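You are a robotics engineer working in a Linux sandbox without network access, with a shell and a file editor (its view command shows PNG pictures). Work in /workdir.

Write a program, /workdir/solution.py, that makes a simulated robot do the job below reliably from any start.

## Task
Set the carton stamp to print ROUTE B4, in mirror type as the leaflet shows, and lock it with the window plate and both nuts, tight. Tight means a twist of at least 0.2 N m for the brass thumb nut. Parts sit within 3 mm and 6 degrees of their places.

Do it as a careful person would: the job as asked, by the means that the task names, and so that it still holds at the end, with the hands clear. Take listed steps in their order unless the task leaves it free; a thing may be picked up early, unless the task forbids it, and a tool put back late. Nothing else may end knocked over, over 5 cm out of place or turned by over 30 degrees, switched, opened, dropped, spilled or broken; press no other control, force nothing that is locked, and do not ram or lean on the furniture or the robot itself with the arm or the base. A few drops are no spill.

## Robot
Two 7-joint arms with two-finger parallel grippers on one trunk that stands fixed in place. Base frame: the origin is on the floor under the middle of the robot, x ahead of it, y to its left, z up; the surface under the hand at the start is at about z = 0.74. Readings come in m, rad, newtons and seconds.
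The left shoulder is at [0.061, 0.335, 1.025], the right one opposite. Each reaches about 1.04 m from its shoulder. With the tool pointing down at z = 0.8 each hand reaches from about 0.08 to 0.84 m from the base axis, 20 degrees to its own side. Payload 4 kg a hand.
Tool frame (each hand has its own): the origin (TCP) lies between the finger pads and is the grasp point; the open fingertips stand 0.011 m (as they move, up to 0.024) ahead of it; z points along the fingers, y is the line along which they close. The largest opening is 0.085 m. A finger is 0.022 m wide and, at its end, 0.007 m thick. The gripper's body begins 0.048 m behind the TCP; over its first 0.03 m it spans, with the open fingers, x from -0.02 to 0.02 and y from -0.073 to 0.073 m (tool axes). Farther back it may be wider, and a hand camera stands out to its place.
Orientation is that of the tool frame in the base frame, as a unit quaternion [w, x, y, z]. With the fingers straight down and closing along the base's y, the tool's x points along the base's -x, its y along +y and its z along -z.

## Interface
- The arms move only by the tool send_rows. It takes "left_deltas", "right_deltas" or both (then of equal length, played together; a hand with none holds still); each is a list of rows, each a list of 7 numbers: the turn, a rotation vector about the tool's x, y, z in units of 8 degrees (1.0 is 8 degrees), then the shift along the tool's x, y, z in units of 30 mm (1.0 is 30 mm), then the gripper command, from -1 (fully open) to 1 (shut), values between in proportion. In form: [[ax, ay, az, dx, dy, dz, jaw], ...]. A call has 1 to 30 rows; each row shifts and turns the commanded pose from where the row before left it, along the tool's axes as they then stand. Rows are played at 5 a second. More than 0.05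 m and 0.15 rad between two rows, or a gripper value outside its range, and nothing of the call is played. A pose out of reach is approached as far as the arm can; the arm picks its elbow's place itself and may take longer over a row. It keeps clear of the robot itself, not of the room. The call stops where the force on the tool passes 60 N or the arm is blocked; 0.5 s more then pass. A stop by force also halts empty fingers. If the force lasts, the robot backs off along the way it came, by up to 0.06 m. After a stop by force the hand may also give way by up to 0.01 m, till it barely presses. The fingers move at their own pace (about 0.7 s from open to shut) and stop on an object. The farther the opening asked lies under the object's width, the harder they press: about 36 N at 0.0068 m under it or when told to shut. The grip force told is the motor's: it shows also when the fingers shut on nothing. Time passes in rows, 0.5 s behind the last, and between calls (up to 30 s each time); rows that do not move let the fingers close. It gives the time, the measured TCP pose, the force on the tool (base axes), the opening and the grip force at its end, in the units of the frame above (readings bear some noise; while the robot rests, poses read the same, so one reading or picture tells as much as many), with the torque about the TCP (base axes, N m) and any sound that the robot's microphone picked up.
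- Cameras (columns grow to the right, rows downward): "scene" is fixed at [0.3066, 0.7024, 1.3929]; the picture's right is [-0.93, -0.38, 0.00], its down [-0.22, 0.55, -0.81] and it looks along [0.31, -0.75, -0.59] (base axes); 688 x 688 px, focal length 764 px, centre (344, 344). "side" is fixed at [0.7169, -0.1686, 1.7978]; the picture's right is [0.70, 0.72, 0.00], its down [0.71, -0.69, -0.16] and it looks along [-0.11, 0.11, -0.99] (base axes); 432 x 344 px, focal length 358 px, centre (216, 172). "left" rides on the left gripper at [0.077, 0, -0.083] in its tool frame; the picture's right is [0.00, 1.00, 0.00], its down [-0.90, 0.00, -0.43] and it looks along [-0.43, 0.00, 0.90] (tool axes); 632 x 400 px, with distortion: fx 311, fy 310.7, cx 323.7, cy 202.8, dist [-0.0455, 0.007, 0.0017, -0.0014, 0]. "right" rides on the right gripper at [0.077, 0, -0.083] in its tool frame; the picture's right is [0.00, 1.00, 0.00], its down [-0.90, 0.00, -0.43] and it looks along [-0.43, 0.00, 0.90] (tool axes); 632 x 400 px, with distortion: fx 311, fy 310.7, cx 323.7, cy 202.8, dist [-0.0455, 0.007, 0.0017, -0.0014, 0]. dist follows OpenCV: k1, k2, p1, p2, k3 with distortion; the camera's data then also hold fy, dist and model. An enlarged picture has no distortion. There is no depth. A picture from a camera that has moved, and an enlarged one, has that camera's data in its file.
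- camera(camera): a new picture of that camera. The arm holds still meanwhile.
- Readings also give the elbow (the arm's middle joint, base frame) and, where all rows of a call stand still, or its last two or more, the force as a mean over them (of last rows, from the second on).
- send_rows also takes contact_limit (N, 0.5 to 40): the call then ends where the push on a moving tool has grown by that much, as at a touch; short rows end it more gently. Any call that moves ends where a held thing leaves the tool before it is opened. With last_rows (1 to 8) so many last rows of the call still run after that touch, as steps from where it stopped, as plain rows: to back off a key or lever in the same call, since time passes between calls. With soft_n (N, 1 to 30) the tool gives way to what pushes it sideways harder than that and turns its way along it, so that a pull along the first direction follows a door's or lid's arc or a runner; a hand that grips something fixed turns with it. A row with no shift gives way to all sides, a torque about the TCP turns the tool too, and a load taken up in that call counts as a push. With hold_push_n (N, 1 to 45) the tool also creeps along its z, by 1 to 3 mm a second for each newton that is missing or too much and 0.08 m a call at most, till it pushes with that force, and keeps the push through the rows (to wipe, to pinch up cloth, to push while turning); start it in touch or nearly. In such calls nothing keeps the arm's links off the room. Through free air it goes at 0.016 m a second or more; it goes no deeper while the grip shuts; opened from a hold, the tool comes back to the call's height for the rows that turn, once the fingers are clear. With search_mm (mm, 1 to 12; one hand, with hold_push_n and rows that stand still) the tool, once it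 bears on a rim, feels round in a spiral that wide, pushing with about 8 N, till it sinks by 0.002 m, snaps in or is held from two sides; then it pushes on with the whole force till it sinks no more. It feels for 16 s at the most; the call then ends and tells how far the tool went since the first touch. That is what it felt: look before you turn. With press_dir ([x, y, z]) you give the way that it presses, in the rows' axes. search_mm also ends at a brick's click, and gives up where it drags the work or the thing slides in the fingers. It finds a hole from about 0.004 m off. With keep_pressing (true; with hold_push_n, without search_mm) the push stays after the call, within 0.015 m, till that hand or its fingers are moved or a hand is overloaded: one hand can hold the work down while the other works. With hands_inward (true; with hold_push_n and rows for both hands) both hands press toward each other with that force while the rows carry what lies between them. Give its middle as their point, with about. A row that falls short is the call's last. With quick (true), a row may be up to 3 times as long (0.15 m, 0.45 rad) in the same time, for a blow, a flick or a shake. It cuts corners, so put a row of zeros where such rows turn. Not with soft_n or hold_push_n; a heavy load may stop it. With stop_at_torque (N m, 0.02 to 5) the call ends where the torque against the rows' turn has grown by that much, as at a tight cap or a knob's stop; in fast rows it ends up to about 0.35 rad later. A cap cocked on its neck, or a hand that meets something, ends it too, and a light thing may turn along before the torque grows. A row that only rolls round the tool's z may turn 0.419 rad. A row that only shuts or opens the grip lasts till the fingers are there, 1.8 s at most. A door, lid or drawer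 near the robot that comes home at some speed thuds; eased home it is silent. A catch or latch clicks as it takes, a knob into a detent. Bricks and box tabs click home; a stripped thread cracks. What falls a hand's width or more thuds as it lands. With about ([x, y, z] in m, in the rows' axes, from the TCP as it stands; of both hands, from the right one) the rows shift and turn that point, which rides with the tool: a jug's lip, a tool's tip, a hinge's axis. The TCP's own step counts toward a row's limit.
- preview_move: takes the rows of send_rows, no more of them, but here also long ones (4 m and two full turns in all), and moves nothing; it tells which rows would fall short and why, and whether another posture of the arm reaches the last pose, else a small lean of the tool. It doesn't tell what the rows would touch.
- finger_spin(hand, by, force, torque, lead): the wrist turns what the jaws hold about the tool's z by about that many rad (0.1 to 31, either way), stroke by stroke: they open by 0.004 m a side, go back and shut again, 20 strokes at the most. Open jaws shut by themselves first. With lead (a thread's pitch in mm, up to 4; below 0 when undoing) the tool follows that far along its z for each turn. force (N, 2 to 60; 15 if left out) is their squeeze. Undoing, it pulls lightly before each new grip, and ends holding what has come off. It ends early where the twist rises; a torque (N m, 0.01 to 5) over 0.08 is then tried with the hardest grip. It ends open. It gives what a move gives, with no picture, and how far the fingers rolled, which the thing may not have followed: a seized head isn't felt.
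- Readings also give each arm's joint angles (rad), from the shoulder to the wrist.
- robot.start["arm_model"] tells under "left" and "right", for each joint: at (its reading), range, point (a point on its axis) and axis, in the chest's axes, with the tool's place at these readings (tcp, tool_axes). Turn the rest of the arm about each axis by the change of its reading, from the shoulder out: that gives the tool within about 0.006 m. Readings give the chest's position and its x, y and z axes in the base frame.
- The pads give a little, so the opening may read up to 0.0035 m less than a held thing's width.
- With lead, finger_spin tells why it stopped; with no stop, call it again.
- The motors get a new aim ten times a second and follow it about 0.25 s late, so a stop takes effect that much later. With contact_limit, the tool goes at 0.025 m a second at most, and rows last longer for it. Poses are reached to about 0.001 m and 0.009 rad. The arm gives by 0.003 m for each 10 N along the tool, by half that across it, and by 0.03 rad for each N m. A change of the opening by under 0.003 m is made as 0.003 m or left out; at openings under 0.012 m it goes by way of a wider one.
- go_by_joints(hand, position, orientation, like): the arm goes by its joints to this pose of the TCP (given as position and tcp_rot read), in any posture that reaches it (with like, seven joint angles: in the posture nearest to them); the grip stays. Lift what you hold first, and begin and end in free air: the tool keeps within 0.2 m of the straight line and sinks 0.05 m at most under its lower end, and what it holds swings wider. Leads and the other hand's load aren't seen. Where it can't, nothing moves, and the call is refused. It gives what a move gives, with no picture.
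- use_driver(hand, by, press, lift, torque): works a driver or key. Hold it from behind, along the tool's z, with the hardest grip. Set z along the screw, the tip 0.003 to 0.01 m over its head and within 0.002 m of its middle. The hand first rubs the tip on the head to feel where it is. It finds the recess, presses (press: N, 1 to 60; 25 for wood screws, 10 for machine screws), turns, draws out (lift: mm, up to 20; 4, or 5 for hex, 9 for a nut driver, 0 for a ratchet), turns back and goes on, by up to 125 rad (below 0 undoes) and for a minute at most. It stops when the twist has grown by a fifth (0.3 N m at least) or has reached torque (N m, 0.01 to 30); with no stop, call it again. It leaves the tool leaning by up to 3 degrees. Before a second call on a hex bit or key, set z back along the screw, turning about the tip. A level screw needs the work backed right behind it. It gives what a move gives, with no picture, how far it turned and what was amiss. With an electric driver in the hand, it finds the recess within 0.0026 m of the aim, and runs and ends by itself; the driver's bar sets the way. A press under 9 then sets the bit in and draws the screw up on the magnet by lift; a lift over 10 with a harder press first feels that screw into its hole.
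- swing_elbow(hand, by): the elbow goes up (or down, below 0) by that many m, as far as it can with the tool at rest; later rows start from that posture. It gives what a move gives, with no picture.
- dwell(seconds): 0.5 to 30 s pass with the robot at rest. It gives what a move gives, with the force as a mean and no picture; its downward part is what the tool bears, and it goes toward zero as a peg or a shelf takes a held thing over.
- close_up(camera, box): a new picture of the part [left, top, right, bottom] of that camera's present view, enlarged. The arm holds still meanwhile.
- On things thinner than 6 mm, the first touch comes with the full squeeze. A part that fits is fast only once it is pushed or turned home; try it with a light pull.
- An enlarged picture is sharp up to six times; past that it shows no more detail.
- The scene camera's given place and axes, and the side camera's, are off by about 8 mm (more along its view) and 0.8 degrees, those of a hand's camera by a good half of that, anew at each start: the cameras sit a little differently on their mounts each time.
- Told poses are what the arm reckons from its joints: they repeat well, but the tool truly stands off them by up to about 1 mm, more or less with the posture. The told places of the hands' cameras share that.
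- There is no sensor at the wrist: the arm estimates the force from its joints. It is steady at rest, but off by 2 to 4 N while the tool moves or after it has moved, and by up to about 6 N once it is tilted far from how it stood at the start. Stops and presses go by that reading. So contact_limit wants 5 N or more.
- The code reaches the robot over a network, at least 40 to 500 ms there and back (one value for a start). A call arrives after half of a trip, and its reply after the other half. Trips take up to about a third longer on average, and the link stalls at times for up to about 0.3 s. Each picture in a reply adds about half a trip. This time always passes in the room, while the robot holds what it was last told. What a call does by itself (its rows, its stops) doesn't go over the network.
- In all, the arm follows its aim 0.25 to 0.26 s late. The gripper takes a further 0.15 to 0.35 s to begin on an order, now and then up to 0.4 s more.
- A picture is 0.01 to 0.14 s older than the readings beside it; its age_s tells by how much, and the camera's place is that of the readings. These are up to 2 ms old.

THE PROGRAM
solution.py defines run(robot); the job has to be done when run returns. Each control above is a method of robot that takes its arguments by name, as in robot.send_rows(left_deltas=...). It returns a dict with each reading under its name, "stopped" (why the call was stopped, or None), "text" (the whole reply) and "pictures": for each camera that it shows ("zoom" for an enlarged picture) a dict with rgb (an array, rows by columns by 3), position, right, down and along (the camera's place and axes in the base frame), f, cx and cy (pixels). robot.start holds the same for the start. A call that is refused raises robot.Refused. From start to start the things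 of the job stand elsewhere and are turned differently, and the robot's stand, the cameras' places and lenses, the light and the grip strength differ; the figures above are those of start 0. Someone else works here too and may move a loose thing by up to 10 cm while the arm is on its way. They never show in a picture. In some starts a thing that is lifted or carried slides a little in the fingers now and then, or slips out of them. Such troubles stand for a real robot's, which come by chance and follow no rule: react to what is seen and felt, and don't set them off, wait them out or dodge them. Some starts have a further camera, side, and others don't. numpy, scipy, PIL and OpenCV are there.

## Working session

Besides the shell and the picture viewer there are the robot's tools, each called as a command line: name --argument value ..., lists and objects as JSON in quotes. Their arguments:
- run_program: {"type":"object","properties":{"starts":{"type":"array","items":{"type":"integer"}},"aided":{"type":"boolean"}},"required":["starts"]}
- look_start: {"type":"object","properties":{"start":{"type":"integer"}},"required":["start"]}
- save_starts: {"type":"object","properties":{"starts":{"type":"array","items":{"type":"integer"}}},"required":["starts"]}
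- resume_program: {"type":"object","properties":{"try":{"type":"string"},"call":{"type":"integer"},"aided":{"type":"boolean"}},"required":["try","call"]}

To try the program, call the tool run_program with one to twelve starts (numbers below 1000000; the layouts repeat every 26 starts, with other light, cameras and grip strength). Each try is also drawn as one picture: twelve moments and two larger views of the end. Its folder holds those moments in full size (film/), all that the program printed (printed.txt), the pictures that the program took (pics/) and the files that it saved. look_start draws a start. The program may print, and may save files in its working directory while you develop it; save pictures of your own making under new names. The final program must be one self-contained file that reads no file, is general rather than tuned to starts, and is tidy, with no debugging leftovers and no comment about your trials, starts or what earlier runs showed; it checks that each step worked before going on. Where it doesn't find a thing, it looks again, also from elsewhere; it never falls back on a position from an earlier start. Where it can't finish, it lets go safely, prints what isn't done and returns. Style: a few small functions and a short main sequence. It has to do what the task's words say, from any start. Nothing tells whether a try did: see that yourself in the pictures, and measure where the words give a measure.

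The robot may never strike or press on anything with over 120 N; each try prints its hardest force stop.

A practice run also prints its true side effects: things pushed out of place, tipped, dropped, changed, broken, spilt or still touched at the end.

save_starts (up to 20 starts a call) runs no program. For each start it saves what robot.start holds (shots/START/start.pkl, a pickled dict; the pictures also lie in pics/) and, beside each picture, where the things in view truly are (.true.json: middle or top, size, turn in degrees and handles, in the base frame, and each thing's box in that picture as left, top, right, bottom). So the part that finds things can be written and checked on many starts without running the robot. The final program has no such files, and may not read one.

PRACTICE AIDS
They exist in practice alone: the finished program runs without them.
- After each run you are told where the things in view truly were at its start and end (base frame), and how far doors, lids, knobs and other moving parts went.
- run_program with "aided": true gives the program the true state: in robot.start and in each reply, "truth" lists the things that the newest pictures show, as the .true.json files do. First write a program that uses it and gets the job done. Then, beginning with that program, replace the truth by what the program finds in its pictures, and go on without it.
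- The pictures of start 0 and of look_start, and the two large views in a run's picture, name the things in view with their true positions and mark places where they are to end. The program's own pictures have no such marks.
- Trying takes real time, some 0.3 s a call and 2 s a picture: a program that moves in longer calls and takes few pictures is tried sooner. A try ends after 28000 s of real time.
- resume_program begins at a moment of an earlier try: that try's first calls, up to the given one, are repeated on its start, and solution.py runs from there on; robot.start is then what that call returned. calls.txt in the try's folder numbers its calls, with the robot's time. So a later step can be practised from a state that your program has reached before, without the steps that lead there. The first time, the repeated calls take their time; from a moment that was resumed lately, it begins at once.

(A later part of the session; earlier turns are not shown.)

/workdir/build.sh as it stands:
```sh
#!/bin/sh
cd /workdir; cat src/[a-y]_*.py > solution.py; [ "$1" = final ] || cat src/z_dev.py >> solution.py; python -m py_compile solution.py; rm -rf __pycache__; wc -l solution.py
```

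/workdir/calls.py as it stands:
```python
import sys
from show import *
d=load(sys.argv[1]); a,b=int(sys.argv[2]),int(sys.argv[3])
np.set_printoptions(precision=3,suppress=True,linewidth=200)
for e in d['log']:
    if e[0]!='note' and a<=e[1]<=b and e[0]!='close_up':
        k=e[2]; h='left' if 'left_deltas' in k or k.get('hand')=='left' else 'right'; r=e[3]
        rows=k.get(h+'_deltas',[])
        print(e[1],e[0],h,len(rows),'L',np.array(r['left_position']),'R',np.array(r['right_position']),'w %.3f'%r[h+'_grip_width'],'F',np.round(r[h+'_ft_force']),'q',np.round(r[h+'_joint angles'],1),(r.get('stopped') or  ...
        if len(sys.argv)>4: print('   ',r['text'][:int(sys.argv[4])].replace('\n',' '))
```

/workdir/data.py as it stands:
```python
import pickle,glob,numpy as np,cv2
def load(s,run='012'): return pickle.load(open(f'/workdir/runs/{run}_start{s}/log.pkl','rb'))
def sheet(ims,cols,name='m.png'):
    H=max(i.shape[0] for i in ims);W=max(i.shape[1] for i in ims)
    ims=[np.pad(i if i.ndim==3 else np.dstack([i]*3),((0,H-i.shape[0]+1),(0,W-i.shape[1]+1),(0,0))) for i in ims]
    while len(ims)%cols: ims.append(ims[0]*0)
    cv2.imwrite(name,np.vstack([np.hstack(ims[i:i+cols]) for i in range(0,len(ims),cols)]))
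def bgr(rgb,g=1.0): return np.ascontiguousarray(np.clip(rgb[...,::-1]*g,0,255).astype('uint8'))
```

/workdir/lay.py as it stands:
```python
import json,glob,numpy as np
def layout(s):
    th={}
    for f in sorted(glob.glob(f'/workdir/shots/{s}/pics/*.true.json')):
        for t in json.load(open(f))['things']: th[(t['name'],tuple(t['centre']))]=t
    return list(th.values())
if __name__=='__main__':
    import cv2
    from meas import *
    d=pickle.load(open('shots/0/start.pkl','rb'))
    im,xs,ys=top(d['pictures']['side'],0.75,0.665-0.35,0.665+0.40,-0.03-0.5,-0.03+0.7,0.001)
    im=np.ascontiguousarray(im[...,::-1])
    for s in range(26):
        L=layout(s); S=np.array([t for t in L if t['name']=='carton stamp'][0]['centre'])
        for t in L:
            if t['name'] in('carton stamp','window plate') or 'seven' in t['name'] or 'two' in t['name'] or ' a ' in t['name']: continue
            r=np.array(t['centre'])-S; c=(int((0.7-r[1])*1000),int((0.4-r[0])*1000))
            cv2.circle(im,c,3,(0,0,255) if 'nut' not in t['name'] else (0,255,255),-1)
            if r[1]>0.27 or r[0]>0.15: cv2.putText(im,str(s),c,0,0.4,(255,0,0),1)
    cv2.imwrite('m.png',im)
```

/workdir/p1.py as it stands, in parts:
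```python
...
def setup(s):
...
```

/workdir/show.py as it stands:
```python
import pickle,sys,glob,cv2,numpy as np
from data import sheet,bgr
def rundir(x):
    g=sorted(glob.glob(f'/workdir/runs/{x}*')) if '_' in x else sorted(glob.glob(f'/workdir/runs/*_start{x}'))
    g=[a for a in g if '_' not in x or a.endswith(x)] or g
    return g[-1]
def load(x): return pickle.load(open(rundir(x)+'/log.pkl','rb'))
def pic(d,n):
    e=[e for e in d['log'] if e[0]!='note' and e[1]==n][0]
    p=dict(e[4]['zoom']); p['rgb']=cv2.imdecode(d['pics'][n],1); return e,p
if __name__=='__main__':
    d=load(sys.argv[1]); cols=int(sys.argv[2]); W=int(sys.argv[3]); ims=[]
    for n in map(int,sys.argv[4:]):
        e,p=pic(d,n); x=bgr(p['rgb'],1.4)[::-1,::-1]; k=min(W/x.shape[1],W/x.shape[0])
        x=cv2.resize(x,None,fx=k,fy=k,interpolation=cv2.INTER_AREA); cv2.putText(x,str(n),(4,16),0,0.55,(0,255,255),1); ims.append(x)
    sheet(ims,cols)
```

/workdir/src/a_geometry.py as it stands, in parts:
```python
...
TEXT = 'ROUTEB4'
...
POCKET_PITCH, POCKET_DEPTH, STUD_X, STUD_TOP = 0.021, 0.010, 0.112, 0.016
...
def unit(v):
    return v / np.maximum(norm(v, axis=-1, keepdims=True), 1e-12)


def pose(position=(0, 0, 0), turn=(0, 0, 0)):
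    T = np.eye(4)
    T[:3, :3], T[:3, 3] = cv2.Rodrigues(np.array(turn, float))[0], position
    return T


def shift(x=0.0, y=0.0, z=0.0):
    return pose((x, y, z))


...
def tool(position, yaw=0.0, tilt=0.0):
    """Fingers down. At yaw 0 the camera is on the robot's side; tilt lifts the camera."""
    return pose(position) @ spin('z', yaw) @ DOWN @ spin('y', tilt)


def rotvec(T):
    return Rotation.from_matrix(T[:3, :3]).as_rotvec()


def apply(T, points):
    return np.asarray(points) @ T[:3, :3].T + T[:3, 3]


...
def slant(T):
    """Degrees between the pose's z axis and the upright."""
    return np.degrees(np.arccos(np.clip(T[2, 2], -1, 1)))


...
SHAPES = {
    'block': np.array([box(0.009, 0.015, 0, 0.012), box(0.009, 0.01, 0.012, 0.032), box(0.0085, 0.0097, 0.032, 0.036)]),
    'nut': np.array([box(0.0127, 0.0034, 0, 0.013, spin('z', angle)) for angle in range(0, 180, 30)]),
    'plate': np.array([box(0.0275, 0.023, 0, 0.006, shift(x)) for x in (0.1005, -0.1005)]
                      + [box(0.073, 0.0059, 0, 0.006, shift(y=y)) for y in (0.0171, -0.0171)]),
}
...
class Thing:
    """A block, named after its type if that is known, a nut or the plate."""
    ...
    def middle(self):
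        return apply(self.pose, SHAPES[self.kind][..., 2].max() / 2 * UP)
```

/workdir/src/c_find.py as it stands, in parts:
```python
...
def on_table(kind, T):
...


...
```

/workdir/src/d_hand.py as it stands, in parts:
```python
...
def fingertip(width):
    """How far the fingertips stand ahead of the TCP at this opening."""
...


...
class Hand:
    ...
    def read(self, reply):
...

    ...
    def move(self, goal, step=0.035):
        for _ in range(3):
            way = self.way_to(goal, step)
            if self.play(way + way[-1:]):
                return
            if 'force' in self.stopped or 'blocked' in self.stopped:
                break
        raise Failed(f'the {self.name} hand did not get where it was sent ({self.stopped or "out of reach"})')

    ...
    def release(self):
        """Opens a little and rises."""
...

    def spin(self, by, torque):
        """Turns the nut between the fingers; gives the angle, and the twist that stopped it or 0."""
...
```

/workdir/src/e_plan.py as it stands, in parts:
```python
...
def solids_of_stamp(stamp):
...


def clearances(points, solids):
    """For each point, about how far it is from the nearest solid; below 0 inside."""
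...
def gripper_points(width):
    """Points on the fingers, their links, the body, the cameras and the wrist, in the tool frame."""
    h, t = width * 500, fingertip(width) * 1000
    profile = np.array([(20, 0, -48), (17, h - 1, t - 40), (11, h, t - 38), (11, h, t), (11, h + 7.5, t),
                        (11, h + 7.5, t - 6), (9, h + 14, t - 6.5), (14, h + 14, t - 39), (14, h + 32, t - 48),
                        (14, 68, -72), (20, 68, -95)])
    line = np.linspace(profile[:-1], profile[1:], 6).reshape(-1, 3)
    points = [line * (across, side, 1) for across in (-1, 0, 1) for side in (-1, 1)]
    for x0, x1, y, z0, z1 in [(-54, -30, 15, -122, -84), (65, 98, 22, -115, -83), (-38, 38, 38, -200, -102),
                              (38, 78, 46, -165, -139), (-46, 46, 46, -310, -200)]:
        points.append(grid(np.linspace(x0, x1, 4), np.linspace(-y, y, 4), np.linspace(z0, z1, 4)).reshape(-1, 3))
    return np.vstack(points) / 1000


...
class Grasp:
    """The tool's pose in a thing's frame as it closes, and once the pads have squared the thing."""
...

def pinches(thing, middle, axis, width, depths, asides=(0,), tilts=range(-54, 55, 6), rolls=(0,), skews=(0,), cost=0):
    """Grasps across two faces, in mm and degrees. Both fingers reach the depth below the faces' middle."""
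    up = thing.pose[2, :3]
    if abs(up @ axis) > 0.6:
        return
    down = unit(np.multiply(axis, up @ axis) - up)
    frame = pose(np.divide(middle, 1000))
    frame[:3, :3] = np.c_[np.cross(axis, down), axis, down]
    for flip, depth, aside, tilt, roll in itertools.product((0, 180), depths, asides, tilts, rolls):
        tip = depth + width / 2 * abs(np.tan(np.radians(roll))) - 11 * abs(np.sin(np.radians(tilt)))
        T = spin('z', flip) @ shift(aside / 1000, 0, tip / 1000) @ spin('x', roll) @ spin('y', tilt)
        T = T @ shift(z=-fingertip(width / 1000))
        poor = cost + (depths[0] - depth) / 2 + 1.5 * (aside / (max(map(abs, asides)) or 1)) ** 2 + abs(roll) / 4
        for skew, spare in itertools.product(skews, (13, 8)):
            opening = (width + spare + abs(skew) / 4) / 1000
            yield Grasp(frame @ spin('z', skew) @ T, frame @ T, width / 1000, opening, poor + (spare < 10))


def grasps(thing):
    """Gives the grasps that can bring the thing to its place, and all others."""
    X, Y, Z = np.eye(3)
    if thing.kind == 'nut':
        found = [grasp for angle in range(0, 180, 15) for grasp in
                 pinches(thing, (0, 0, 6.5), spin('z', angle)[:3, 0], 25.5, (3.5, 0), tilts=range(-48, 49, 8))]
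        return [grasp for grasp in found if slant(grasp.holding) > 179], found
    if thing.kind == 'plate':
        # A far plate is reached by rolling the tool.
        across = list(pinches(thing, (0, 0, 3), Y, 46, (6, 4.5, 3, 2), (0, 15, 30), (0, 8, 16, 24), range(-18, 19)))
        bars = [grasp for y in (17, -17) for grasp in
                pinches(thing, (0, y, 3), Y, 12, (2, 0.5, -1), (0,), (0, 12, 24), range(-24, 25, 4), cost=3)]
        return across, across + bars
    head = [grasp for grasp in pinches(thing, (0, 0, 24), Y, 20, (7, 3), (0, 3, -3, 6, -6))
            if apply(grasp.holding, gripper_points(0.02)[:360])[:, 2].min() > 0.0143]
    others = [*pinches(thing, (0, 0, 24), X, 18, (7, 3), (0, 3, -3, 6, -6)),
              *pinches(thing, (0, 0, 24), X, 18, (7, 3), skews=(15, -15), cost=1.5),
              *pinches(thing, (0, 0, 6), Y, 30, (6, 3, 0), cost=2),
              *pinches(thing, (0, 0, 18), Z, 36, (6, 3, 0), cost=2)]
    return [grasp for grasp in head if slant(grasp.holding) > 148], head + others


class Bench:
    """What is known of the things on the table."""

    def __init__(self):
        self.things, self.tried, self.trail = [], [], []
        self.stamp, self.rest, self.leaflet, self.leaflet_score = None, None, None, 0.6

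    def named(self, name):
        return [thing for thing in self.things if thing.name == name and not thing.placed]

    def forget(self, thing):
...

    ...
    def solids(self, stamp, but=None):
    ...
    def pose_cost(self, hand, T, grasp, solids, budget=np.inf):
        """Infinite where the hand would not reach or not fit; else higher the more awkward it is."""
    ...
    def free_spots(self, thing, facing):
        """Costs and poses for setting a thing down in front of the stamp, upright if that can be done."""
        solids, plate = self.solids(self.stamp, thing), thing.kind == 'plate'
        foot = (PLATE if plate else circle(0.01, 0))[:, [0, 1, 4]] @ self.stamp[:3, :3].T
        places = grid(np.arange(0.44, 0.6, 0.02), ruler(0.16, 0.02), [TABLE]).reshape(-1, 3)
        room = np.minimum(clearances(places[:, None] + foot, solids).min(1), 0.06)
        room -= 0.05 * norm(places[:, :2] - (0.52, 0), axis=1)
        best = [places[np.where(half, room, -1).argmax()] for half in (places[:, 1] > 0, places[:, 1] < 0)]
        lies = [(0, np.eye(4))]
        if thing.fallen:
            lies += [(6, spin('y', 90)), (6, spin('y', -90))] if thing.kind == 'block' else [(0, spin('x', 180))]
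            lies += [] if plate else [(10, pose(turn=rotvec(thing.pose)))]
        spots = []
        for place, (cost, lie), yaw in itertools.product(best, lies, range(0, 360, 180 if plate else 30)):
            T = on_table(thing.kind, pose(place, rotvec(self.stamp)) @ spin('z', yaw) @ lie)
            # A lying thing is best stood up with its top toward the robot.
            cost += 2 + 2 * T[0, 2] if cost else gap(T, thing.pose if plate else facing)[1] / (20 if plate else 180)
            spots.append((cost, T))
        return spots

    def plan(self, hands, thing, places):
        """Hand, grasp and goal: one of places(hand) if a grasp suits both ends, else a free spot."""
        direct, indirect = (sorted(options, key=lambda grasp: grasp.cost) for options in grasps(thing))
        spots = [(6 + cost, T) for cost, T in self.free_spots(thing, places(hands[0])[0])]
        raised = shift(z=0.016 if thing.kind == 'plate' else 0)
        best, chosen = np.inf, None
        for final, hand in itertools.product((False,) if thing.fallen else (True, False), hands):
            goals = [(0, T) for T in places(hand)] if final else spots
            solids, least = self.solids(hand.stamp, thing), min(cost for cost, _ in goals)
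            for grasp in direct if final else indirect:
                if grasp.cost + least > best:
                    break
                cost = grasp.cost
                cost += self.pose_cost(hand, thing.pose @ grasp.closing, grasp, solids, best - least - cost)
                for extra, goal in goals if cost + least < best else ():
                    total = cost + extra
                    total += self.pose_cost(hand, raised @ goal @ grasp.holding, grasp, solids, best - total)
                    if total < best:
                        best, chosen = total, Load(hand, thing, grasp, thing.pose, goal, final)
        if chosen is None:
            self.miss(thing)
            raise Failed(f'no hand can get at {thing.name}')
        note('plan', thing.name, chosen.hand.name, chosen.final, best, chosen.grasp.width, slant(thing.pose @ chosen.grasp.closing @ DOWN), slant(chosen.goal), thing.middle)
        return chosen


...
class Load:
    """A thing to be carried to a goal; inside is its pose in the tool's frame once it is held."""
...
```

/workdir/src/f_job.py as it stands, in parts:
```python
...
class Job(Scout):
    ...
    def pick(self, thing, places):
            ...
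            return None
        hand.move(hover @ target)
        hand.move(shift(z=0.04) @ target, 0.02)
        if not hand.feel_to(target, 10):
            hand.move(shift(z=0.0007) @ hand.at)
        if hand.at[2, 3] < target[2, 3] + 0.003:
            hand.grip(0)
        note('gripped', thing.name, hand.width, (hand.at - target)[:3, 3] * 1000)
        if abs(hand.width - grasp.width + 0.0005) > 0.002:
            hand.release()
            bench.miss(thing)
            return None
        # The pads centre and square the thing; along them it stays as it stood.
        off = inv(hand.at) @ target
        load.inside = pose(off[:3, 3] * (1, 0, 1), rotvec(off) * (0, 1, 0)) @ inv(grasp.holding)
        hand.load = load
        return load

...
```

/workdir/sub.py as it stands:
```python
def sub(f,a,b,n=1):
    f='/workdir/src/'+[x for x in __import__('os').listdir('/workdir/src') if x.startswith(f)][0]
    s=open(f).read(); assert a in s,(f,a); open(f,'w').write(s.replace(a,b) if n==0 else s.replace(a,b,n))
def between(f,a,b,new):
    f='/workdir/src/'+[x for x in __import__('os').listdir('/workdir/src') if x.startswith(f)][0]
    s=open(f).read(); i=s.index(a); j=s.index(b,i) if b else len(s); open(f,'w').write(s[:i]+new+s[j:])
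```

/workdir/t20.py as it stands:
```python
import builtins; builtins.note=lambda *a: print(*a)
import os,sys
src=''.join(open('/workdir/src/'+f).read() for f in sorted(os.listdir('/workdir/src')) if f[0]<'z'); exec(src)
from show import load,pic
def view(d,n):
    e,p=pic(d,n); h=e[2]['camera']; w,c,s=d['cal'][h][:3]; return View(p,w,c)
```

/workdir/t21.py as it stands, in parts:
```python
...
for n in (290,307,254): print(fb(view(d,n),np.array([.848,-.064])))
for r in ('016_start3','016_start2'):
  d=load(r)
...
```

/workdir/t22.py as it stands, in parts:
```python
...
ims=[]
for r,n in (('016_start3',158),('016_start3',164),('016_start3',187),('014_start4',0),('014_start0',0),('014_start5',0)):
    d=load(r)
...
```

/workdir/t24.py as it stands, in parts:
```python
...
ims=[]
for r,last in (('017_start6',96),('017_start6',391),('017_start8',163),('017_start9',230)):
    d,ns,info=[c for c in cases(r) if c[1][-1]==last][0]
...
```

View /workdir/m.png

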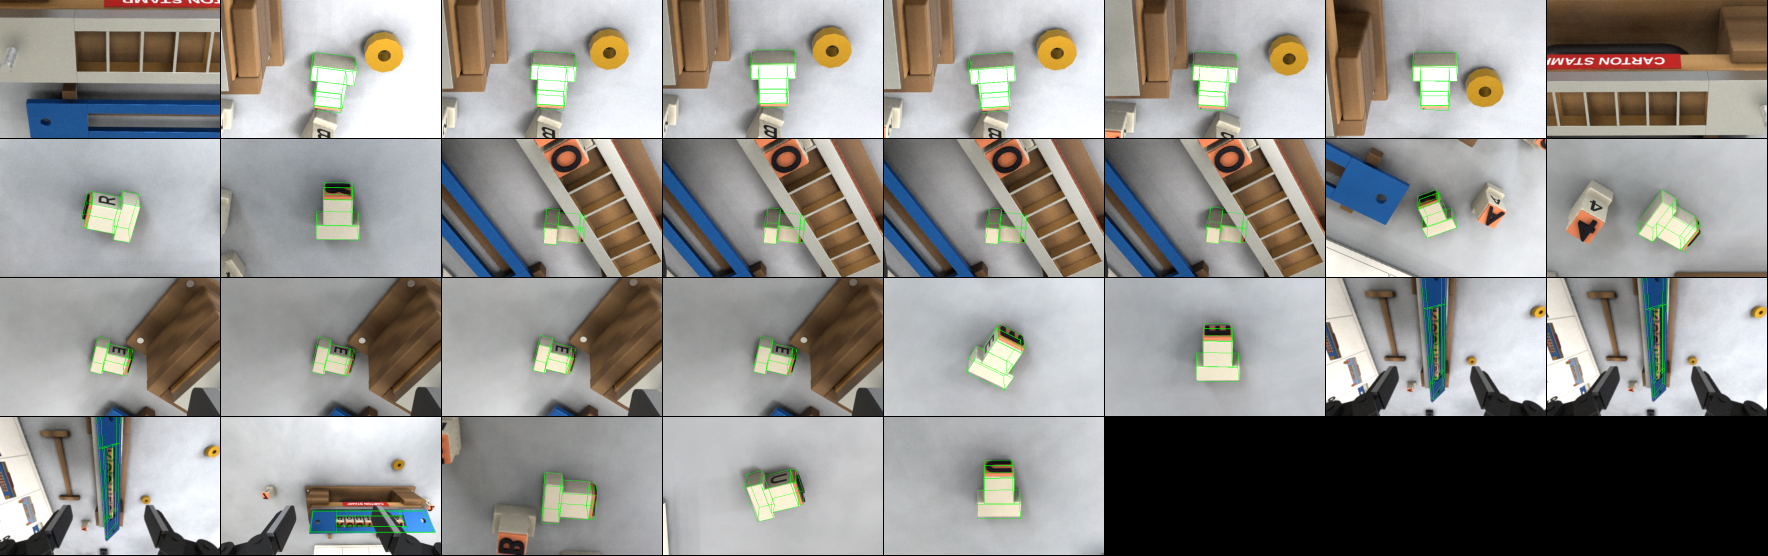

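```bash
cd /workdir; python calls.py 017_start8 244 251; cat > t26.py <<'EOF'
from t23 import *
np.set_printoptions(precision=3,suppress=True)
d=load('017_start8')
for n in (249,266,284):
    e=[e for e in d['log'] if e[0]!='note' and e[1]==n-1][0]; r=e[3]
    w,x,y,z=r['left_tcp_rot']; T=pose(r['left_position'],Rotation.from_quat([x,y,z,w]).as_rotvec())
    print(T, r['left_ft_force'], r['left_torque'], r['stopped'])
    P=apply(T,gripper_points(0.043)); c=clearances(P,solids_of_stamp(d['cal']['left'][2])); i=c.argmin(); print(c[i],gripper_points(0.043)[i],P[i], P[:,2].min())
EOF
python t26.py; ls runs/017_start8/film
```

```text
244 send_rows left 3 L [ 0.731 -0.008  0.931] R [ 0.42  -0.391  0.98 ] w 0.044 F [-1.  0. -0.] q [ 0.4  1.2 -0.2  0.3  0.2  1.5 -2.1] 
245 send_rows left 26 L [ 0.733 -0.091  0.931] R [ 0.42  -0.391  0.98 ] w 0.044 F [-2.  0. -1.] q [ 0.4  1.2 -0.6  0.3  0.4  1.4  0.6] 
246 send_rows left 4 L [ 0.733 -0.092  0.883] R [ 0.42 -0.39  0.98] w 0.044 F [-1. -0. -4.] q [ 0.4  1.3 -0.6  0.3  0.3  1.3  0.6] 
247 send_rows left 3 L [ 0.733 -0.092  0.883] R [ 0.42 -0.39  0.98] w 0.044 F [-1.  0. -4.] q [ 0.3  1.3 -0.7  0.3  0.3  1.3  0.7] 
248 send_rows left 5 L [ 0.734 -0.091  0.815] R [ 0.42 -0.39  0.98] w 0.044 F [-1. -1. -2.] q [ 0.3  1.4 -0.7  0.4  0.3  1.2  0.7] 
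249 send_rows left 14 L [ 0.734 -0.092  0.777] R [ 0.42  -0.391  0.98 ] w 0.044 F [-0. -1.  2.] q [ 0.3  1.4 -0.6  0.4  0.3  1.2  0.7] 
250 send_rows left 9 L [ 0.732 -0.091  0.93 ] R [ 0.42  -0.391  0.98 ] w 0.044 F [-2.  1. -4.] q [ 0.3  1.2 -0.6  0.3  0.2  1.3  0.7] 
251 send_rows left 3 L [ 0.732 -0.091  0.93 ] R [ 0.42  -0.391  0.98 ] w 0.085 F [-2.  1. -4.] q [ 0.3  1.2 -0.6  0.3  0.2  1.3  0.7] 
[[ 0.376 -0.925  0.053  0.734]
 [-0.831 -0.362 -0.422 -0.091]
 [ 0.409  0.115 -0.905  0.815]
 [ 0.     0.     0.     1.   ]] [-0.6, -1.1, -1.9] [0.26, -0.13, 0.08] None
0.014920193133151408 [-0.011  0.021 -0.008] [ 0.709 -0.087  0.82 ] 0.7864924418645313
[[ 0.366 -0.929  0.063  0.732]
 [-0.837 -0.358 -0.414 -0.091]
 [ 0.407  0.099 -0.908  0.813]
 [ 0.     0.     0.     1.   ]] [-0.2, 0.0, -3.7] [-0.03, -0.03, 0.0] None
0.014625254326892965 [-0.011  0.021 -0.008] [ 0.707 -0.086  0.818] 0.7856263920220872
[[ 0.388 -0.921  0.042  0.733]
 [-0.828 -0.369 -0.422 -0.092]
 [ 0.405  0.129 -0.905  0.776]
 [ 0.     0.     0.     1.   ]] [0.7, -1.9, 3.8] [0.21, 0.13, 0.09] None
0.006190496118939435 [-0.017  0.021 -0.018] [ 0.707 -0.078  0.788] 0.7481343164334501
00_0s.png
01_44s.png
02_85s.png
03_147s.png
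04_213s.png
05_296s.png
06_414s.png
07_576s.png
08_749s.png
09_931s.png
10_1090s.png
11_1219s.png
```

```bash
cd /workdir; python calls.py 017_start8 249 249 900; python calls.py 017_start8 266 266 900;  python - <<'EOF'
from show import *
import re,collections
for r in ('016_start2','016_start3','017_start6','017_start8','017_start9'):
    d=load(r)
    for e in d['log']:
        if e[0]=='send_rows' and 'out of reach' in e[3]['text']:
            t=e[3]['text']; i=t.index('out of reach'); print(r,e[1],t[i+45:i+200].split('\n')[0])
EOF
```

```text
249 send_rows left 14 L [ 0.734 -0.092  0.777] R [ 0.42  -0.391  0.98 ] w 0.044 F [-0. -1.  2.] q [ 0.3  1.4 -0.6  0.4  0.3  1.2  0.7] 
    t: 559.0 left_position: [0.7335, -0.0921, 0.7773] left_tcp_rot: [0.164, 0.813, -0.54, 0.142] left_ft_force: [-0.2, -1.4, 1.5] left_torque: [0.22, -0.06, 0.14] left_grip_width: 0.0436 left_grasp_force: 0.3 left_joint angles: [0.318, 1.4, -0.649, 0.398, 0.279, 1.162, 0.719] left_elbow: [0.4551, 0.2071, 1.0997] right_position: [0.4201, -0.3905, 0.9803] right_tcp_rot: [0.0, 0.707, 0.707, 0.001] right_ft_force: [2.6, 1.1, 2.5] right_torque: [-0.06, 0.34, 0.18] right_grip_width: 0.04 right_grasp_force: 0.0 right_joint angles: [0.325, 0.223, 0.604, 1.866, -0.143, 1.094, 1.906] right_elbow: [0.154, -0.305, 1.4339] left joints allow a turn about the tool's z of: [2.443, -3.84] chest position: [-0.0, -0.0001, 1.025] chest axes: [[1.0, 0.0, 0.0], [0.0, 1.0, 0.0], [0.0, 0.0, 1.0]]
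266 send_rows left 14 L [ 0.733 -0.092  0.777] R [ 0.42  -0.391  0.98 ] w 0.043 F [ 0. -1.  2.] q [ 0.3  1.4 -0.8  0.4  0.4  1.2  0.7] 
    t: 607.8 left_position: [0.7327, -0.0922, 0.7774] left_tcp_rot: [0.158, 0.813, -0.543, 0.142] left_ft_force: [0.2, -1.4, 2.1] left_torque: [0.1, 0.12, 0.13] left_grip_width: 0.0431 left_grasp_force: 0.2 left_joint angles: [0.304, 1.408, -0.775, 0.414, 0.429, 1.159, 0.679] left_elbow: [0.458, 0.2129, 1.097] right_position: [0.4201, -0.3905, 0.9803] right_tcp_rot: [0.0, 0.707, 0.707, 0.001] right_ft_force: [3.0, 0.6, 1.0] right_torque: [0.07, 0.45, -0.03] right_grip_width: 0.04 right_grasp_force: 0.2 right_joint angles: [0.361, 0.227, 0.653, 1.866, -0.157, 1.096, 1.922] right_elbow: [0.155, -0.301, 1.4339] left joints allow a turn about the tool's z of: [2.443, -3.84] chest position: [-0.0001, -0.0001, 1.025] chest axes: [[1.0, 0.0, 0.0001], [0.0, 1.0, 0.0], [-0.0001, 0.0, 1.0]]
017_start9 314 n: row 17 (row 17: the arm would meet the other arm; short by 0.007 m and 0.017 rad)
017_start9 315 n: row 1 (row 1: the arm would meet the other arm; short by 0.012 m and 0.035 rad)
017_start9 316 n: row 1 (row 1: the arm would meet the other arm; short by 0.012 m and 0.052 rad)
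017_start9 324 n: row 17 (row 17: the arm would meet the other arm; short by 0.005 m and 0.017 rad)
017_start9 325 n: row 1 (row 1: the arm would meet the other arm; short by 0.012 m and 0.052 rad)
017_start9 326 n: row 1 (row 1: the arm would meet the other arm; short by 0.011 m and 0.052 rad)
017_start9 334 n: row 17 (row 17: the arm would meet the other arm; short by 0.007 m and 0.017 rad)
017_start9 335 n: row 1 (row 1: the arm would meet the other arm; short by 0.013 m and 0.035 rad)
017_start9 336 n: row 1 (row 1: the arm would meet the other arm; short by 0.012 m and 0.052 rad)
017_start9 344 n: row 17 (row 17: the arm would meet the other arm; short by 0.004 m and 0.017 rad)
017_start9 345 n: row 1 (row 1: the arm would meet the other arm; short by 0.011 m and 0.035 rad)
017_start9 346 n: row 1 (row 1: the arm would meet the other arm; short by 0.01 m and 0.035 rad)
```

```bash
cd /workdir; python calls.py 016_start3 145 146; python calls.py 016_start3 264 265; python calls.py 016_start3 270 271;  python calls.py 017_start8 282 284; python - <<'EOF'
from t20 import *
np.set_printoptions(precision=4,suppress=True,linewidth=150)
d=load('017_start8')
for e in d['log']:
    if e[0]=='send_rows' and e[1]in(248,249):
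        R=np.array(e[2]['left_deltas']); print(e[1],R[:,:6].sum(0)*[8,8,8,30,30,30], e[3]['t'], e[3]['left_position'])
EOF
```

```text
145 send_rows left 4 L [ 0.666 -0.07   0.872] R [ 0.42  -0.39   0.979] w 0.020 F [-0.  2.  3.] q [ 0.5  1.1 -0.2  0.5 -0.   1.4  1. ] 
146 send_rows left 7 L [ 0.666 -0.071  0.857] R [ 0.42  -0.39   0.979] w 0.020 F [-2.  2.  9.] q [ 0.5  1.1 -0.2  0.6 -0.   1.3  1. ] 
264 send_rows left 3 L [ 0.665 -0.022  0.874] R [ 0.42  -0.39   0.979] w 0.020 F [-0. -1.  3.] q [ 0.1  1.  -0.5  1.  -0.1  1.   1.3] 
265 send_rows left 8 L [ 0.666 -0.022  0.857] R [ 0.42  -0.39   0.979] w 0.020 F [-3.  2.  8.] q [ 0.1  1.  -0.5  1.  -0.1  1.   1.3] 
270 send_rows left 4 L [ 0.83  -0.061  0.793] R [ 0.42  -0.39   0.979] w 0.020 F [-0.  1.  2.] q [ 0.6  1.4  0.2  0.4  0.1  0.9 -0.5] 
271 send_rows left 7 L [ 0.832 -0.062  0.783] R [ 0.42  -0.39   0.979] w 0.020 F [-2.  2.  9.] q [ 0.6  1.4  0.2  0.4  0.1  0.9 -0.5] 
282 send_rows left 5 L [ 0.732 -0.091  0.811] R [ 0.42 -0.39  0.98] w 0.043 F [-0.  1. -2.] q [ 0.3  1.4 -0.9  0.3  0.5  1.3  0.7] 
283 send_rows left 14 L [ 0.733 -0.092  0.776] R [ 0.42  -0.391  0.98 ] w 0.043 F [ 1. -2.  4.] q [ 0.3  1.4 -0.9  0.4  0.6  1.2  0.7] 
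284 send_rows left 2 L [ 0.733 -0.092  0.776] R [ 0.42  -0.391  0.98 ] w 0.043 F [ 1. -2.  4.] q [ 0.3  1.4 -0.9  0.4  0.6  1.2  0.7] 
248 [ -0.9301  -0.994    0.0114 -28.9146  -7.5567  63.1258] 555.3 [0.7335, -0.0913, 0.8145]
249 [ -0.0131  -0.0632  -0.0141 -16.2138  -4.5118  36.5125] 559.0 [0.7335, -0.0921, 0.7773]
```

```bash
cd /workdir; python - <<'EOF'
from t20 import *
np.set_printoptions(precision=1,suppress=True,linewidth=150)
out=[]
for r in ('016_start2','016_start3','017_start6','017_start8','017_start9'):
    d=load(r); L=d['log']
    for i,e in enumerate(L):
        if e[0]=='note' and e[2][0]=='gripped':
            c=[x for x in L[:i] if x[0]=='send_rows'][-3:]
            f=[x for x in c if 'contact_limit' in x[2]]
            if not f: continue
            f=f[-1]; h='left' if 'left_deltas' in f[2] else 'right'
            dz=(f[3][h+'_position'][2]-c[-1][3][h+'_position'][2])*1000
            out.append((f[3][h+'_joint angles'][3],dz+e[2][3][2],e[2][3][2],f[3][h+'_ft_force'][2],r[-6:],e[1]))
for o in sorted(out)[:22]+sorted(out)[-5:]: print('elbow %.2f after feel %.1f after grip %.1f Fz %.1f %s %d'%o)
EOF
```

```text
elbow 0.31 after feel -1.1 after grip -0.9 Fz 2.1 start8 305
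elbow 0.33 after feel -1.6 after grip -1.1 Fz -0.1 start2 92
elbow 0.36 after feel 5.9 after grip 5.8 Fz 3.8 start8 284
elbow 0.39 after feel -0.7 after grip -0.4 Fz 2.9 start3 258
elbow 0.40 after feel 3.8 after grip 3.8 Fz 1.5 start8 249
elbow 0.41 after feel 4.2 after grip 4.2 Fz 2.1 start8 266
elbow 0.42 after feel -0.6 after grip -0.3 Fz -2.4 start8 450
elbow 0.44 after feel -0.8 after grip -0.8 Fz 2.3 start9 284
elbow 0.44 after feel 0.1 after grip 0.7 Fz -1.5 start2 251
elbow 0.48 after feel -0.4 after grip -0.2 Fz -2.4 start8 86
elbow 0.50 after feel -0.8 after grip -0.6 Fz 0.9 start3 72
elbow 0.63 after feel 0.5 after grip 0.8 Fz 0.5 start9 209
elbow 0.68 after feel -0.3 after grip -0.2 Fz -0.3 start6 231
elbow 0.69 after feel 0.3 after grip 1.1 Fz 0.2 start8 433
elbow 0.70 after feel -0.4 after grip 0.8 Fz -0.2 start2 66
elbow 0.75 after feel -1.0 after grip -0.8 Fz 1.6 start2 320
elbow 0.76 after feel 0.7 after grip 0.9 Fz -1.7 start2 232
elbow 0.81 after feel -0.8 after grip -0.3 Fz 0.8 start2 275
elbow 0.81 after feel -0.9 after grip -0.4 Fz 1.2 start3 196
elbow 0.86 after feel -1.0 after grip -0.1 Fz 0.5 start6 130
elbow 0.87 after feel -0.6 after grip 2.7 Fz 0.6 start6 179
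elbow 0.87 after feel 0.1 after grip 0.8 Fz -1.5 start3 236
elbow 1.84 after feel -0.3 after grip 0.2 Fz 0.6 start9 302
elbow 1.86 after feel 0.7 after grip 0.6 Fz 1.8 start9 264
elbow 1.88 after feel 0.6 after grip 0.5 Fz 1.8 start9 238
elbow 1.94 after feel -0.3 after grip 0.8 Fz -0.3 start6 302
elbow 2.09 after feel 0.4 after grip 0.7 Fz -2.8 start8 355
```

```bash
cd /workdir; head -3 runs/017_start8/calls.txt; sed -n 247,252p runs/017_start8/calls.txt | cut -c1-150; cat > solution.py <<'EOF'
import numpy as np, cv2
def run(robot):
    for c in ('scene','side','left'):
        try: p = robot.camera(camera=c)['pictures'][c]
        except Exception as e: continue
        q = np.array([p['right'], p['down'], p['along']]) @ (np.array([0.715,-0.07,0.80]) - p['position'])
        u, v = q[:2] / q[2] * p['f'] + (p['cx'], p['cy'])
        if c != 'left':
            p = robot.close_up(camera=c, box=[int(u-75), int(v-75), int(u+75), int(v+75)])['pictures']['zoom']
        cv2.imwrite(f'x_{c}.png', np.clip(p['rgb'][..., ::-1] * 1.6, 0, 255))
    for k in range(3):
        r = robot.send_rows(left_deltas=[[0,0,0,-0.027,-0.008,0.06,-0.01],[0,0,0,0,0,0,-0.01],[0,0,0,0,0,0,-0.01]])
        print(r['left_position'], r['left_ft_force'], r['left_torque'])
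EOF
```

```text
1 3.7 s send_rows
2 10.7 s send_rows
3 11.7 s send_rows
247 553.4 s send_rows
248 555.3 s send_rows
249 559.0 s send_rows
250 561.6 s send_rows
251 563.7 s send_rows
252 567.9 s send_rows
```

resume_program --try "runs/017_start8" --call 249

```text
start 8: the program ran to its end; ended at 566 s after 8 calls; force stops 0; side effects: none; picture: runs/018_start8/film.png
truly, at the start (base frame, m): letter r block middle [0.782, 0.313, 0.758], turned -11.0 degrees; letter o block middle [0.542, 0.093, 0.758], turned -65.0 degrees; letter u block middle [0.584, 0.049, 0.758], turned 79.0 degrees; letter t block middle [0.672, 0.342, 0.758], turned 127.0 degrees; letter e block middle [0.72, -0.131, 0.758], turned -154.0 degrees; letter b block middle [0.583, 0.347, 0.758], turned -103.0 degrees; figure four block middle [0.559, -0.128, 0.758], turned -143.0 degrees; window plate middle [0.795, 0.07, 0.757], turned -90.0 degrees; brass thumb nut middle [0.556, 0.16, 0.746], turned -154.0 degrees; brass thumb nut middle [0.422, 0.016, 0.746], turned 65.0 degrees; carton stamp middle [0.665, 0.07, 0.795], turned -90.0 degrees; figure seven block middle [0.635, -0.19, 0.758], turned -95.0 degrees; figure two block middle [0.675, 0.27, 0.758], turned -96.0 degrees
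truly, at the end (base frame, m): letter r block middle [0.665, 0.007, 0.832], turned -90.0 degrees; letter o block middle [0.665, 0.028, 0.832], turned -90.0 degrees; letter u block middle [0.665, 0.049, 0.832], turned -90.0 degrees; letter t block middle [0.665, 0.07, 0.832], turned -90.0 degrees; letter e block middle [0.73, -0.09, 0.749], turned 112.0 degrees; letter b block middle [0.583, 0.347, 0.758], turned -103.0 degrees; figure four block middle [0.559, -0.149, 0.758], turned -124.0 degrees; window plate middle [0.796, 0.071, 0.757], turned -89.0 degrees; brass thumb nut middle [0.556, 0.16, 0.746], turned -154.0 degrees; brass thumb nut middle [0.422, 0.016, 0.746], turned 65.0 degrees; figure seven block middle [0.635, -0.19, 0.758], turned -95.0 degrees; carton stamp middle [0.665, 0.07, 0.795], turned -90.0 degrees; leaflet middle [0.969, 0.131, 0.873], turned -89.0 degrees; letter a block middle [0.755, 0.27, 0.758], turned -88.0 degrees; figure two block middle [0.675, 0.27, 0.758], turned -96.0 degrees
[ WARN:0@385.992] global loadsave.cpp:1063 imwrite_ Unsupported depth image for selected encoder is fallbacked to CV_8U.
[0.7333, -0.0926, 0.7764] [-0.5, -1.6, 2.7] [0.29, -0.11, 0.21]
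[0.7333, -0.0927, 0.7762] [0.6, -2.4, 4.5] [0.33, 0.01, 0.22]
[0.7336, -0.093, 0.7752] [0.4, -3.0, 5.4] [0.42, 0.01, 0.22]
```

```bash
cd /workdir; python - <<'EOF'
import cv2,glob
from data import sheet
sheet([cv2.resize(i,None,fx=600/i.shape[1],fy=600/i.shape[1]) for i in (cv2.imread(f) for f in sorted(glob.glob('runs/018_start8/x_*.png')))],3)
EOF
```

```text
(no output)
```

View /workdir/m.png

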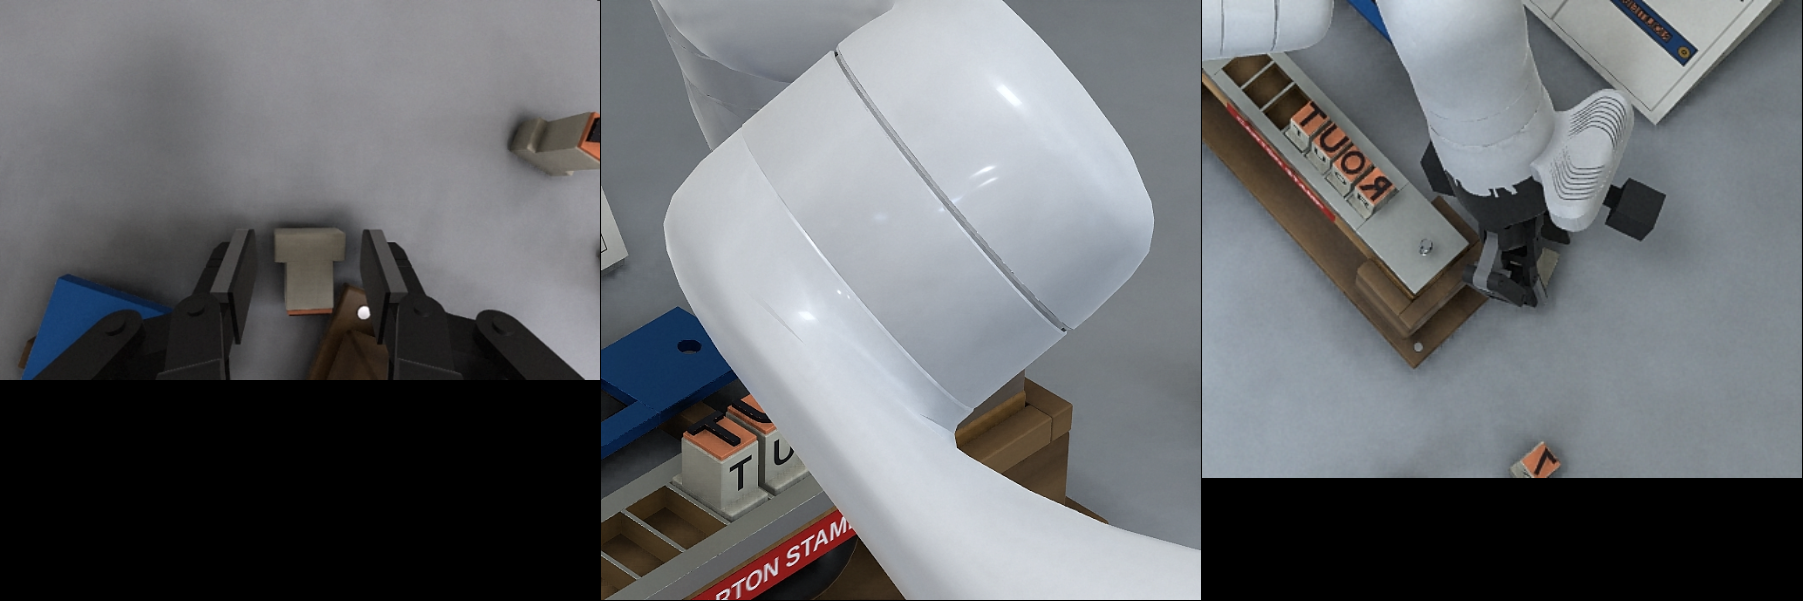

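```bash
cd /workdir; python - <<'EOF'
from sub import *
sub('e','''                        (14, 68, -72), (20, 68, -95)])
''','''                        (14, 68, -72), (20, 68, -95), (19.5, 10, -75), (19.5, h + 3, t - 43), (19.5, 4, -55)])
''')
sub('e','gripper_points(0.02)[:360]','gripper_points(0.02)')
EOF
./build.sh; cat > p2.py <<'EOF'
import builtins,sys,time
from t20 import *
LOG=[]; builtins.note=lambda *a: LOG.append(a)
from lay import layout
import pickle
exec(open('p1.py').read().split("import pickle\n")[1].split("if __name__")[0])
def sample(rng,s,kind):
    hands,b=setup(s); k=rng.integers(0,7) if kind=='block' else 7
    for i,c in enumerate(TEXT[:k]):
        for t in b.named(c): t.pose=b.stamp@shift((3-i)*POCKET_PITCH,0,-0.01); t.placed=True
    if kind=='nut':
        t=b.named('plate')[0]; t.pose=b.stamp@shift(z=0.002); t.placed=True
    name=TEXT[k] if kind=='block' else kind
    old=b.named(name)
    if not old: return None
    old=old[0]; b.forget(old); 
    while True:
        p=old.pose[:2,3]+(b.stamp[:2,3]-old.pose[:2,3])*rng.random()**2+rng.normal(0,0.06,2)
        lie={'block':[spin('y',90)]*5+[spin('x',104),spin('x',0)],'nut':[spin('x',0)]*5+[spin('x',90)],'plate':[spin('x',0)]}[kind]; lie=lie[rng.integers(len(lie))]
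        T=on_table(kind,shift(*p)@spin('z',rng.uniform(0,360) if kind!='plate' else rng.normal(-90,20))@lie); th=Thing(kind,T,slant(T)>1)
        pts=np.vstack([np.linspace(c[:,None],c[None],12).reshape(-1,3) for c in th.corners])
        if clearances(pts,b.solids(b.stamp)).min()>0.0002 and p[0]>0.38: break
    if not th.fallen: th.name=name
    b.things.append(th)
    goals={'block':[b.stamp@shift((3-k)*POCKET_PITCH,0,-0.01)],'plate':[b.stamp@shift(z=0.002)],'nut':[b.stamp@shift(STUD_X,0,STUD_TOP)@spin('z',y) for y in range(0,360,30)]}[kind]
    return hands,b,th,goals,clearances(pts,b.solids(b.stamp,th)).min()
if __name__=='__main__':
    kind=sys.argv[1]; n=0; bad=[]; costs=[]; t0=time.time()
    for seed in range(int(sys.argv[2]),int(sys.argv[3])):
        rng=np.random.default_rng(seed); c=sample(rng,seed%26,kind)
        if not c: continue
        hands,b,th,goals,room=c; n+=1
        try: l=b.plan(hands,th,lambda h:goals); costs.append(LOG[-1][4])
        except Failed: print(seed,'FAIL',(apply(inv(b.stamp),th.middle)*1000).round(),'slant %.0f room %.0f'%(slant(th.pose),room*1000),flush=True); bad.append(seed)
    print(kind,n,len(bad),np.percentile(costs,(10,50,90)).round(1),'%.1fs each'%((time.time()-t0)/n))
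EOF
export OMP_NUM_THREADS=1; (timeout 550 python p2.py block 0 120 > tmp/a.txt &  timeout 550 python p2.py nut 0 80 > tmp/b.txt; timeout 300 python p2.py plate 0 26 >> tmp/b.txt; wait); cat tmp/a.txt tmp/b.txt
```

```text
1352 solution.py
59 FAIL [-45.  70. -75.] slant 90 room 4
62 FAIL [ 30.  84. -75.] slant 90 room 5
69 FAIL [-77. -69. -75.] slant 90 room 6
80 FAIL [ 12.  76. -70.] slant 104 room 11
102 FAIL [ 76.  61. -75.] slant 90 room 1
block 120 5 [ 2.  14.  18.4] 2.3s each
nut 80 0 [ 0.   1.  16.7] 0.6s each
7 FAIL [121.  71. -81.] slant 0 room 2
8 FAIL [ 65.  70. -81.] slant 0 room 1
20 FAIL [ 14. -82. -81.] slant 0 room 6
22 FAIL [ 22.  70. -81.] slant 0 room 1
plate 26 4 [ 2.1  5.3 11.1] 3.2s each
```

```bash
cd /workdir; python - <<'EOF'
from sub import *
between('e','def pinches(','class Bench','''def pinches(thing, middle, axis, width, depths, asides=(0,), tilts=range(-54, 55, 6), rolls=(0,), skews=(0,), cost=0):
    """Grasps across two faces, in mm and degrees. Both fingers reach the depth below the faces' middle."""
    up = thing.pose[2, :3]
    if abs(up @ axis) > 0.72:
        return
    down = unit(np.multiply(axis, up @ axis) - up)
    frame = pose(np.divide(middle, 1000))
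    frame[:3, :3] = np.c_[np.cross(axis, down), axis, down]
    for flip, depth, aside, tilt, roll in itertools.product((0, 180), depths, asides, tilts, rolls):
        tip = depth + width / 2 * abs(np.tan(np.radians(roll))) - 11 * abs(np.sin(np.radians(tilt)))
        T = spin('z', flip) @ shift(aside / 1000, 0, tip / 1000) @ spin('x', roll) @ spin('y', tilt)
        T = T @ shift(z=-fingertip(width / 1000))
        poor = cost + (depths[0] - depth) / 2 + 1.5 * (aside / (max(map(abs, asides)) or 1)) ** 2 + abs(roll) / 4
        for skew, spare in itertools.product(skews, (13, 8)):
            opening = (width + spare + abs(skew) / 3) / 1000
            yield Grasp(frame @ spin('z', skew) @ T, frame @ T, width / 1000, opening,
                        poor + (spare < 10) + abs(skew) / 10)


def grasps(thing):
    """The grasps that can bring the thing to its place, others, and those for a tight spot."""
    X, Y, Z = np.eye(3)
    tight = dict(tilts=range(-48, 49, 12), rolls=(0, 12, -12), skews=(0, 15, -15, 30, -30), cost=3)
    if thing.kind == 'nut':
        rim = [grasp for angle in range(0, 180, 15) for grasp in
               pinches(thing, (0, 0, 6.5), spin('z', angle)[:3, 0], 25.5, (3.5, 0), tilts=range(-48, 49, 8))]
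        yield [grasp for grasp in rim if slant(grasp.holding) > 179]
        yield rim
        yield pinches(thing, (0, 0, 6.5), Z, 13, (4, 0), **tight)
    elif thing.kind == 'plate':
        # A far plate is reached by rolling the tool.
        across = list(pinches(thing, (0, 0, 3), Y, 46, (6, 4.5, 3, 2), (0, 15, 30), (0, 8, 16, 24), range(-18, 19)))
        yield across
        yield across + [grasp for y in (17, -17) for grasp in
                        pinches(thing, (0, y, 3), Y, 12, (2, 0.5, -1), (0,), (0, 12, 24), range(-24, 25, 4), cost=3)]
        upper, ends = 17 * np.sign(thing.pose[2, 1]), (0, 45, -45, 90, -90)
        yield [*pinches(thing, (0, 0, 3), Y, 46, (6, 2, 0), ends, tight['tilts'], range(-24, 25, 8), cost=3),
               *pinches(thing, (0, upper, 3), Z, 6, (8, 3), ends, tight['tilts'], range(-30, 31, 15), cost=3)]
    else:
        head, foot, asides = (0, 0, 24), (0, 0, 6), (0, 3, -3, 6, -6)
        front = list(pinches(thing, head, Y, 20, (7, 3), asides))
        yield [grasp for grasp in front if slant(grasp.holding) > 148]
        faces = [(head, X, 18), (head, Y, 20), (foot, Y, 30), ((0, 0, 18), Z, 36)]
        yield front + [*pinches(thing, *faces[0], (7, 3), asides), *pinches(thing, *faces[0], (7, 3), skews=(15, -15)),
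                       *(grasp for face in faces[2:] for grasp in pinches(thing, *face, (6, 3, 0), cost=2))]
        yield [grasp for face in faces for grasp in pinches(thing, *face, (4, -1), asides[:3], **tight)]


def snags(thing, grasp):
    """Whether the fingers would meet a block on their way down, or close on more than its two faces."""
    if thing.kind != 'block':
        return False
    way = np.multiply.outer((0, 0.008, 0.016), thing.pose[2:3, :3])
    points = np.vstack([*(apply(grasp.closing, gripper_points(grasp.opening)) + way),
                        apply(grasp.holding, gripper_points(grasp.width + 0.005))])[:, None]
    return np.maximum(SHAPES['block'].min(1) - points, points - SHAPES['block'].max(1)).max(-1).min() < 0.002


''')
between('e','        direct, indirect =','        if chosen is None:','''        spots = [(6 + cost, T) for cost, T in self.free_spots(thing, places(hands[0])[0])]
        raised = shift(z=0.016 if thing.kind == 'plate' else 0)
        best, chosen = np.inf, None
        for rank, options in enumerate(grasps(thing)):
            final = rank == 0
            for hand in () if final and thing.fallen else hands:
                goals = [(0, T) for T in places(hand)] if final else spots
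                solids, least = self.solids(hand.stamp, thing), min(cost for cost, _ in goals)
                for grasp in sorted(options, key=lambda option: option.cost):
                    if grasp.cost + least > best:
                        break
                    cost = grasp.cost
                    cost += self.pose_cost(hand, thing.pose @ grasp.closing, grasp, solids, best - least - cost)
                    for extra, goal in goals if cost + least < best and not snags(thing, grasp) else ():
                        total = cost + extra
                        total += self.pose_cost(hand, raised @ goal @ grasp.holding, grasp, solids, best - total)
                        if total < best:
                            best, chosen = total, Load(hand, thing, grasp, thing.pose, goal, final)
            if best < (6, 20, np.inf)[rank]:
                break
''')
sub('e',"yield pinches(thing, (0, 0, 6.5), Z, 13, (4, 0), **tight)","yield list(pinches(thing, (0, 0, 6.5), Z, 13, (4, 0), **tight))")
sub('e','''            lies += [] if plate else [(10, pose(turn=rotvec(thing.pose)))]
''','''            leaning = [spin('x', angle) for angle in (50, -50, 130, -130)] if plate else [pose(turn=rotvec(thing.pose))]
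            lies += [(10, lie) for lie in leaning]
''')
sub('f','> 0.002:\n            hand.release()','> (0.002 if load.final else 0.005):\n            hand.release()')
EOF
./build.sh;export OMP_NUM_THREADS=1; (timeout 550 python p2.py block 0 120 > tmp/a.txt &  timeout 200 python p2.py plate 0 26 > tmp/b.txt; timeout 350 python p1.py $(seq 0 25) >> tmp/b.txt; wait); cat tmp/a.txt tmp/b.txt
```

```text
1374 solution.py
block 120 0 [ 2.5 12.9 19.1] 3.9s each
20 FAIL [ 14. -82. -81.] slant 0 room 6
22 FAIL [ 22.  70. -81.] slant 0 room 1
plate 26 2 [ 2.1  6.4 14.6] 3.8s eachTraceback (most recent call last):
  File "/workdir/p1.py", line 33, in <module>
    a=LOG[-1]; ex=''
      ~~~^^^^
IndexError: list index out of range
```

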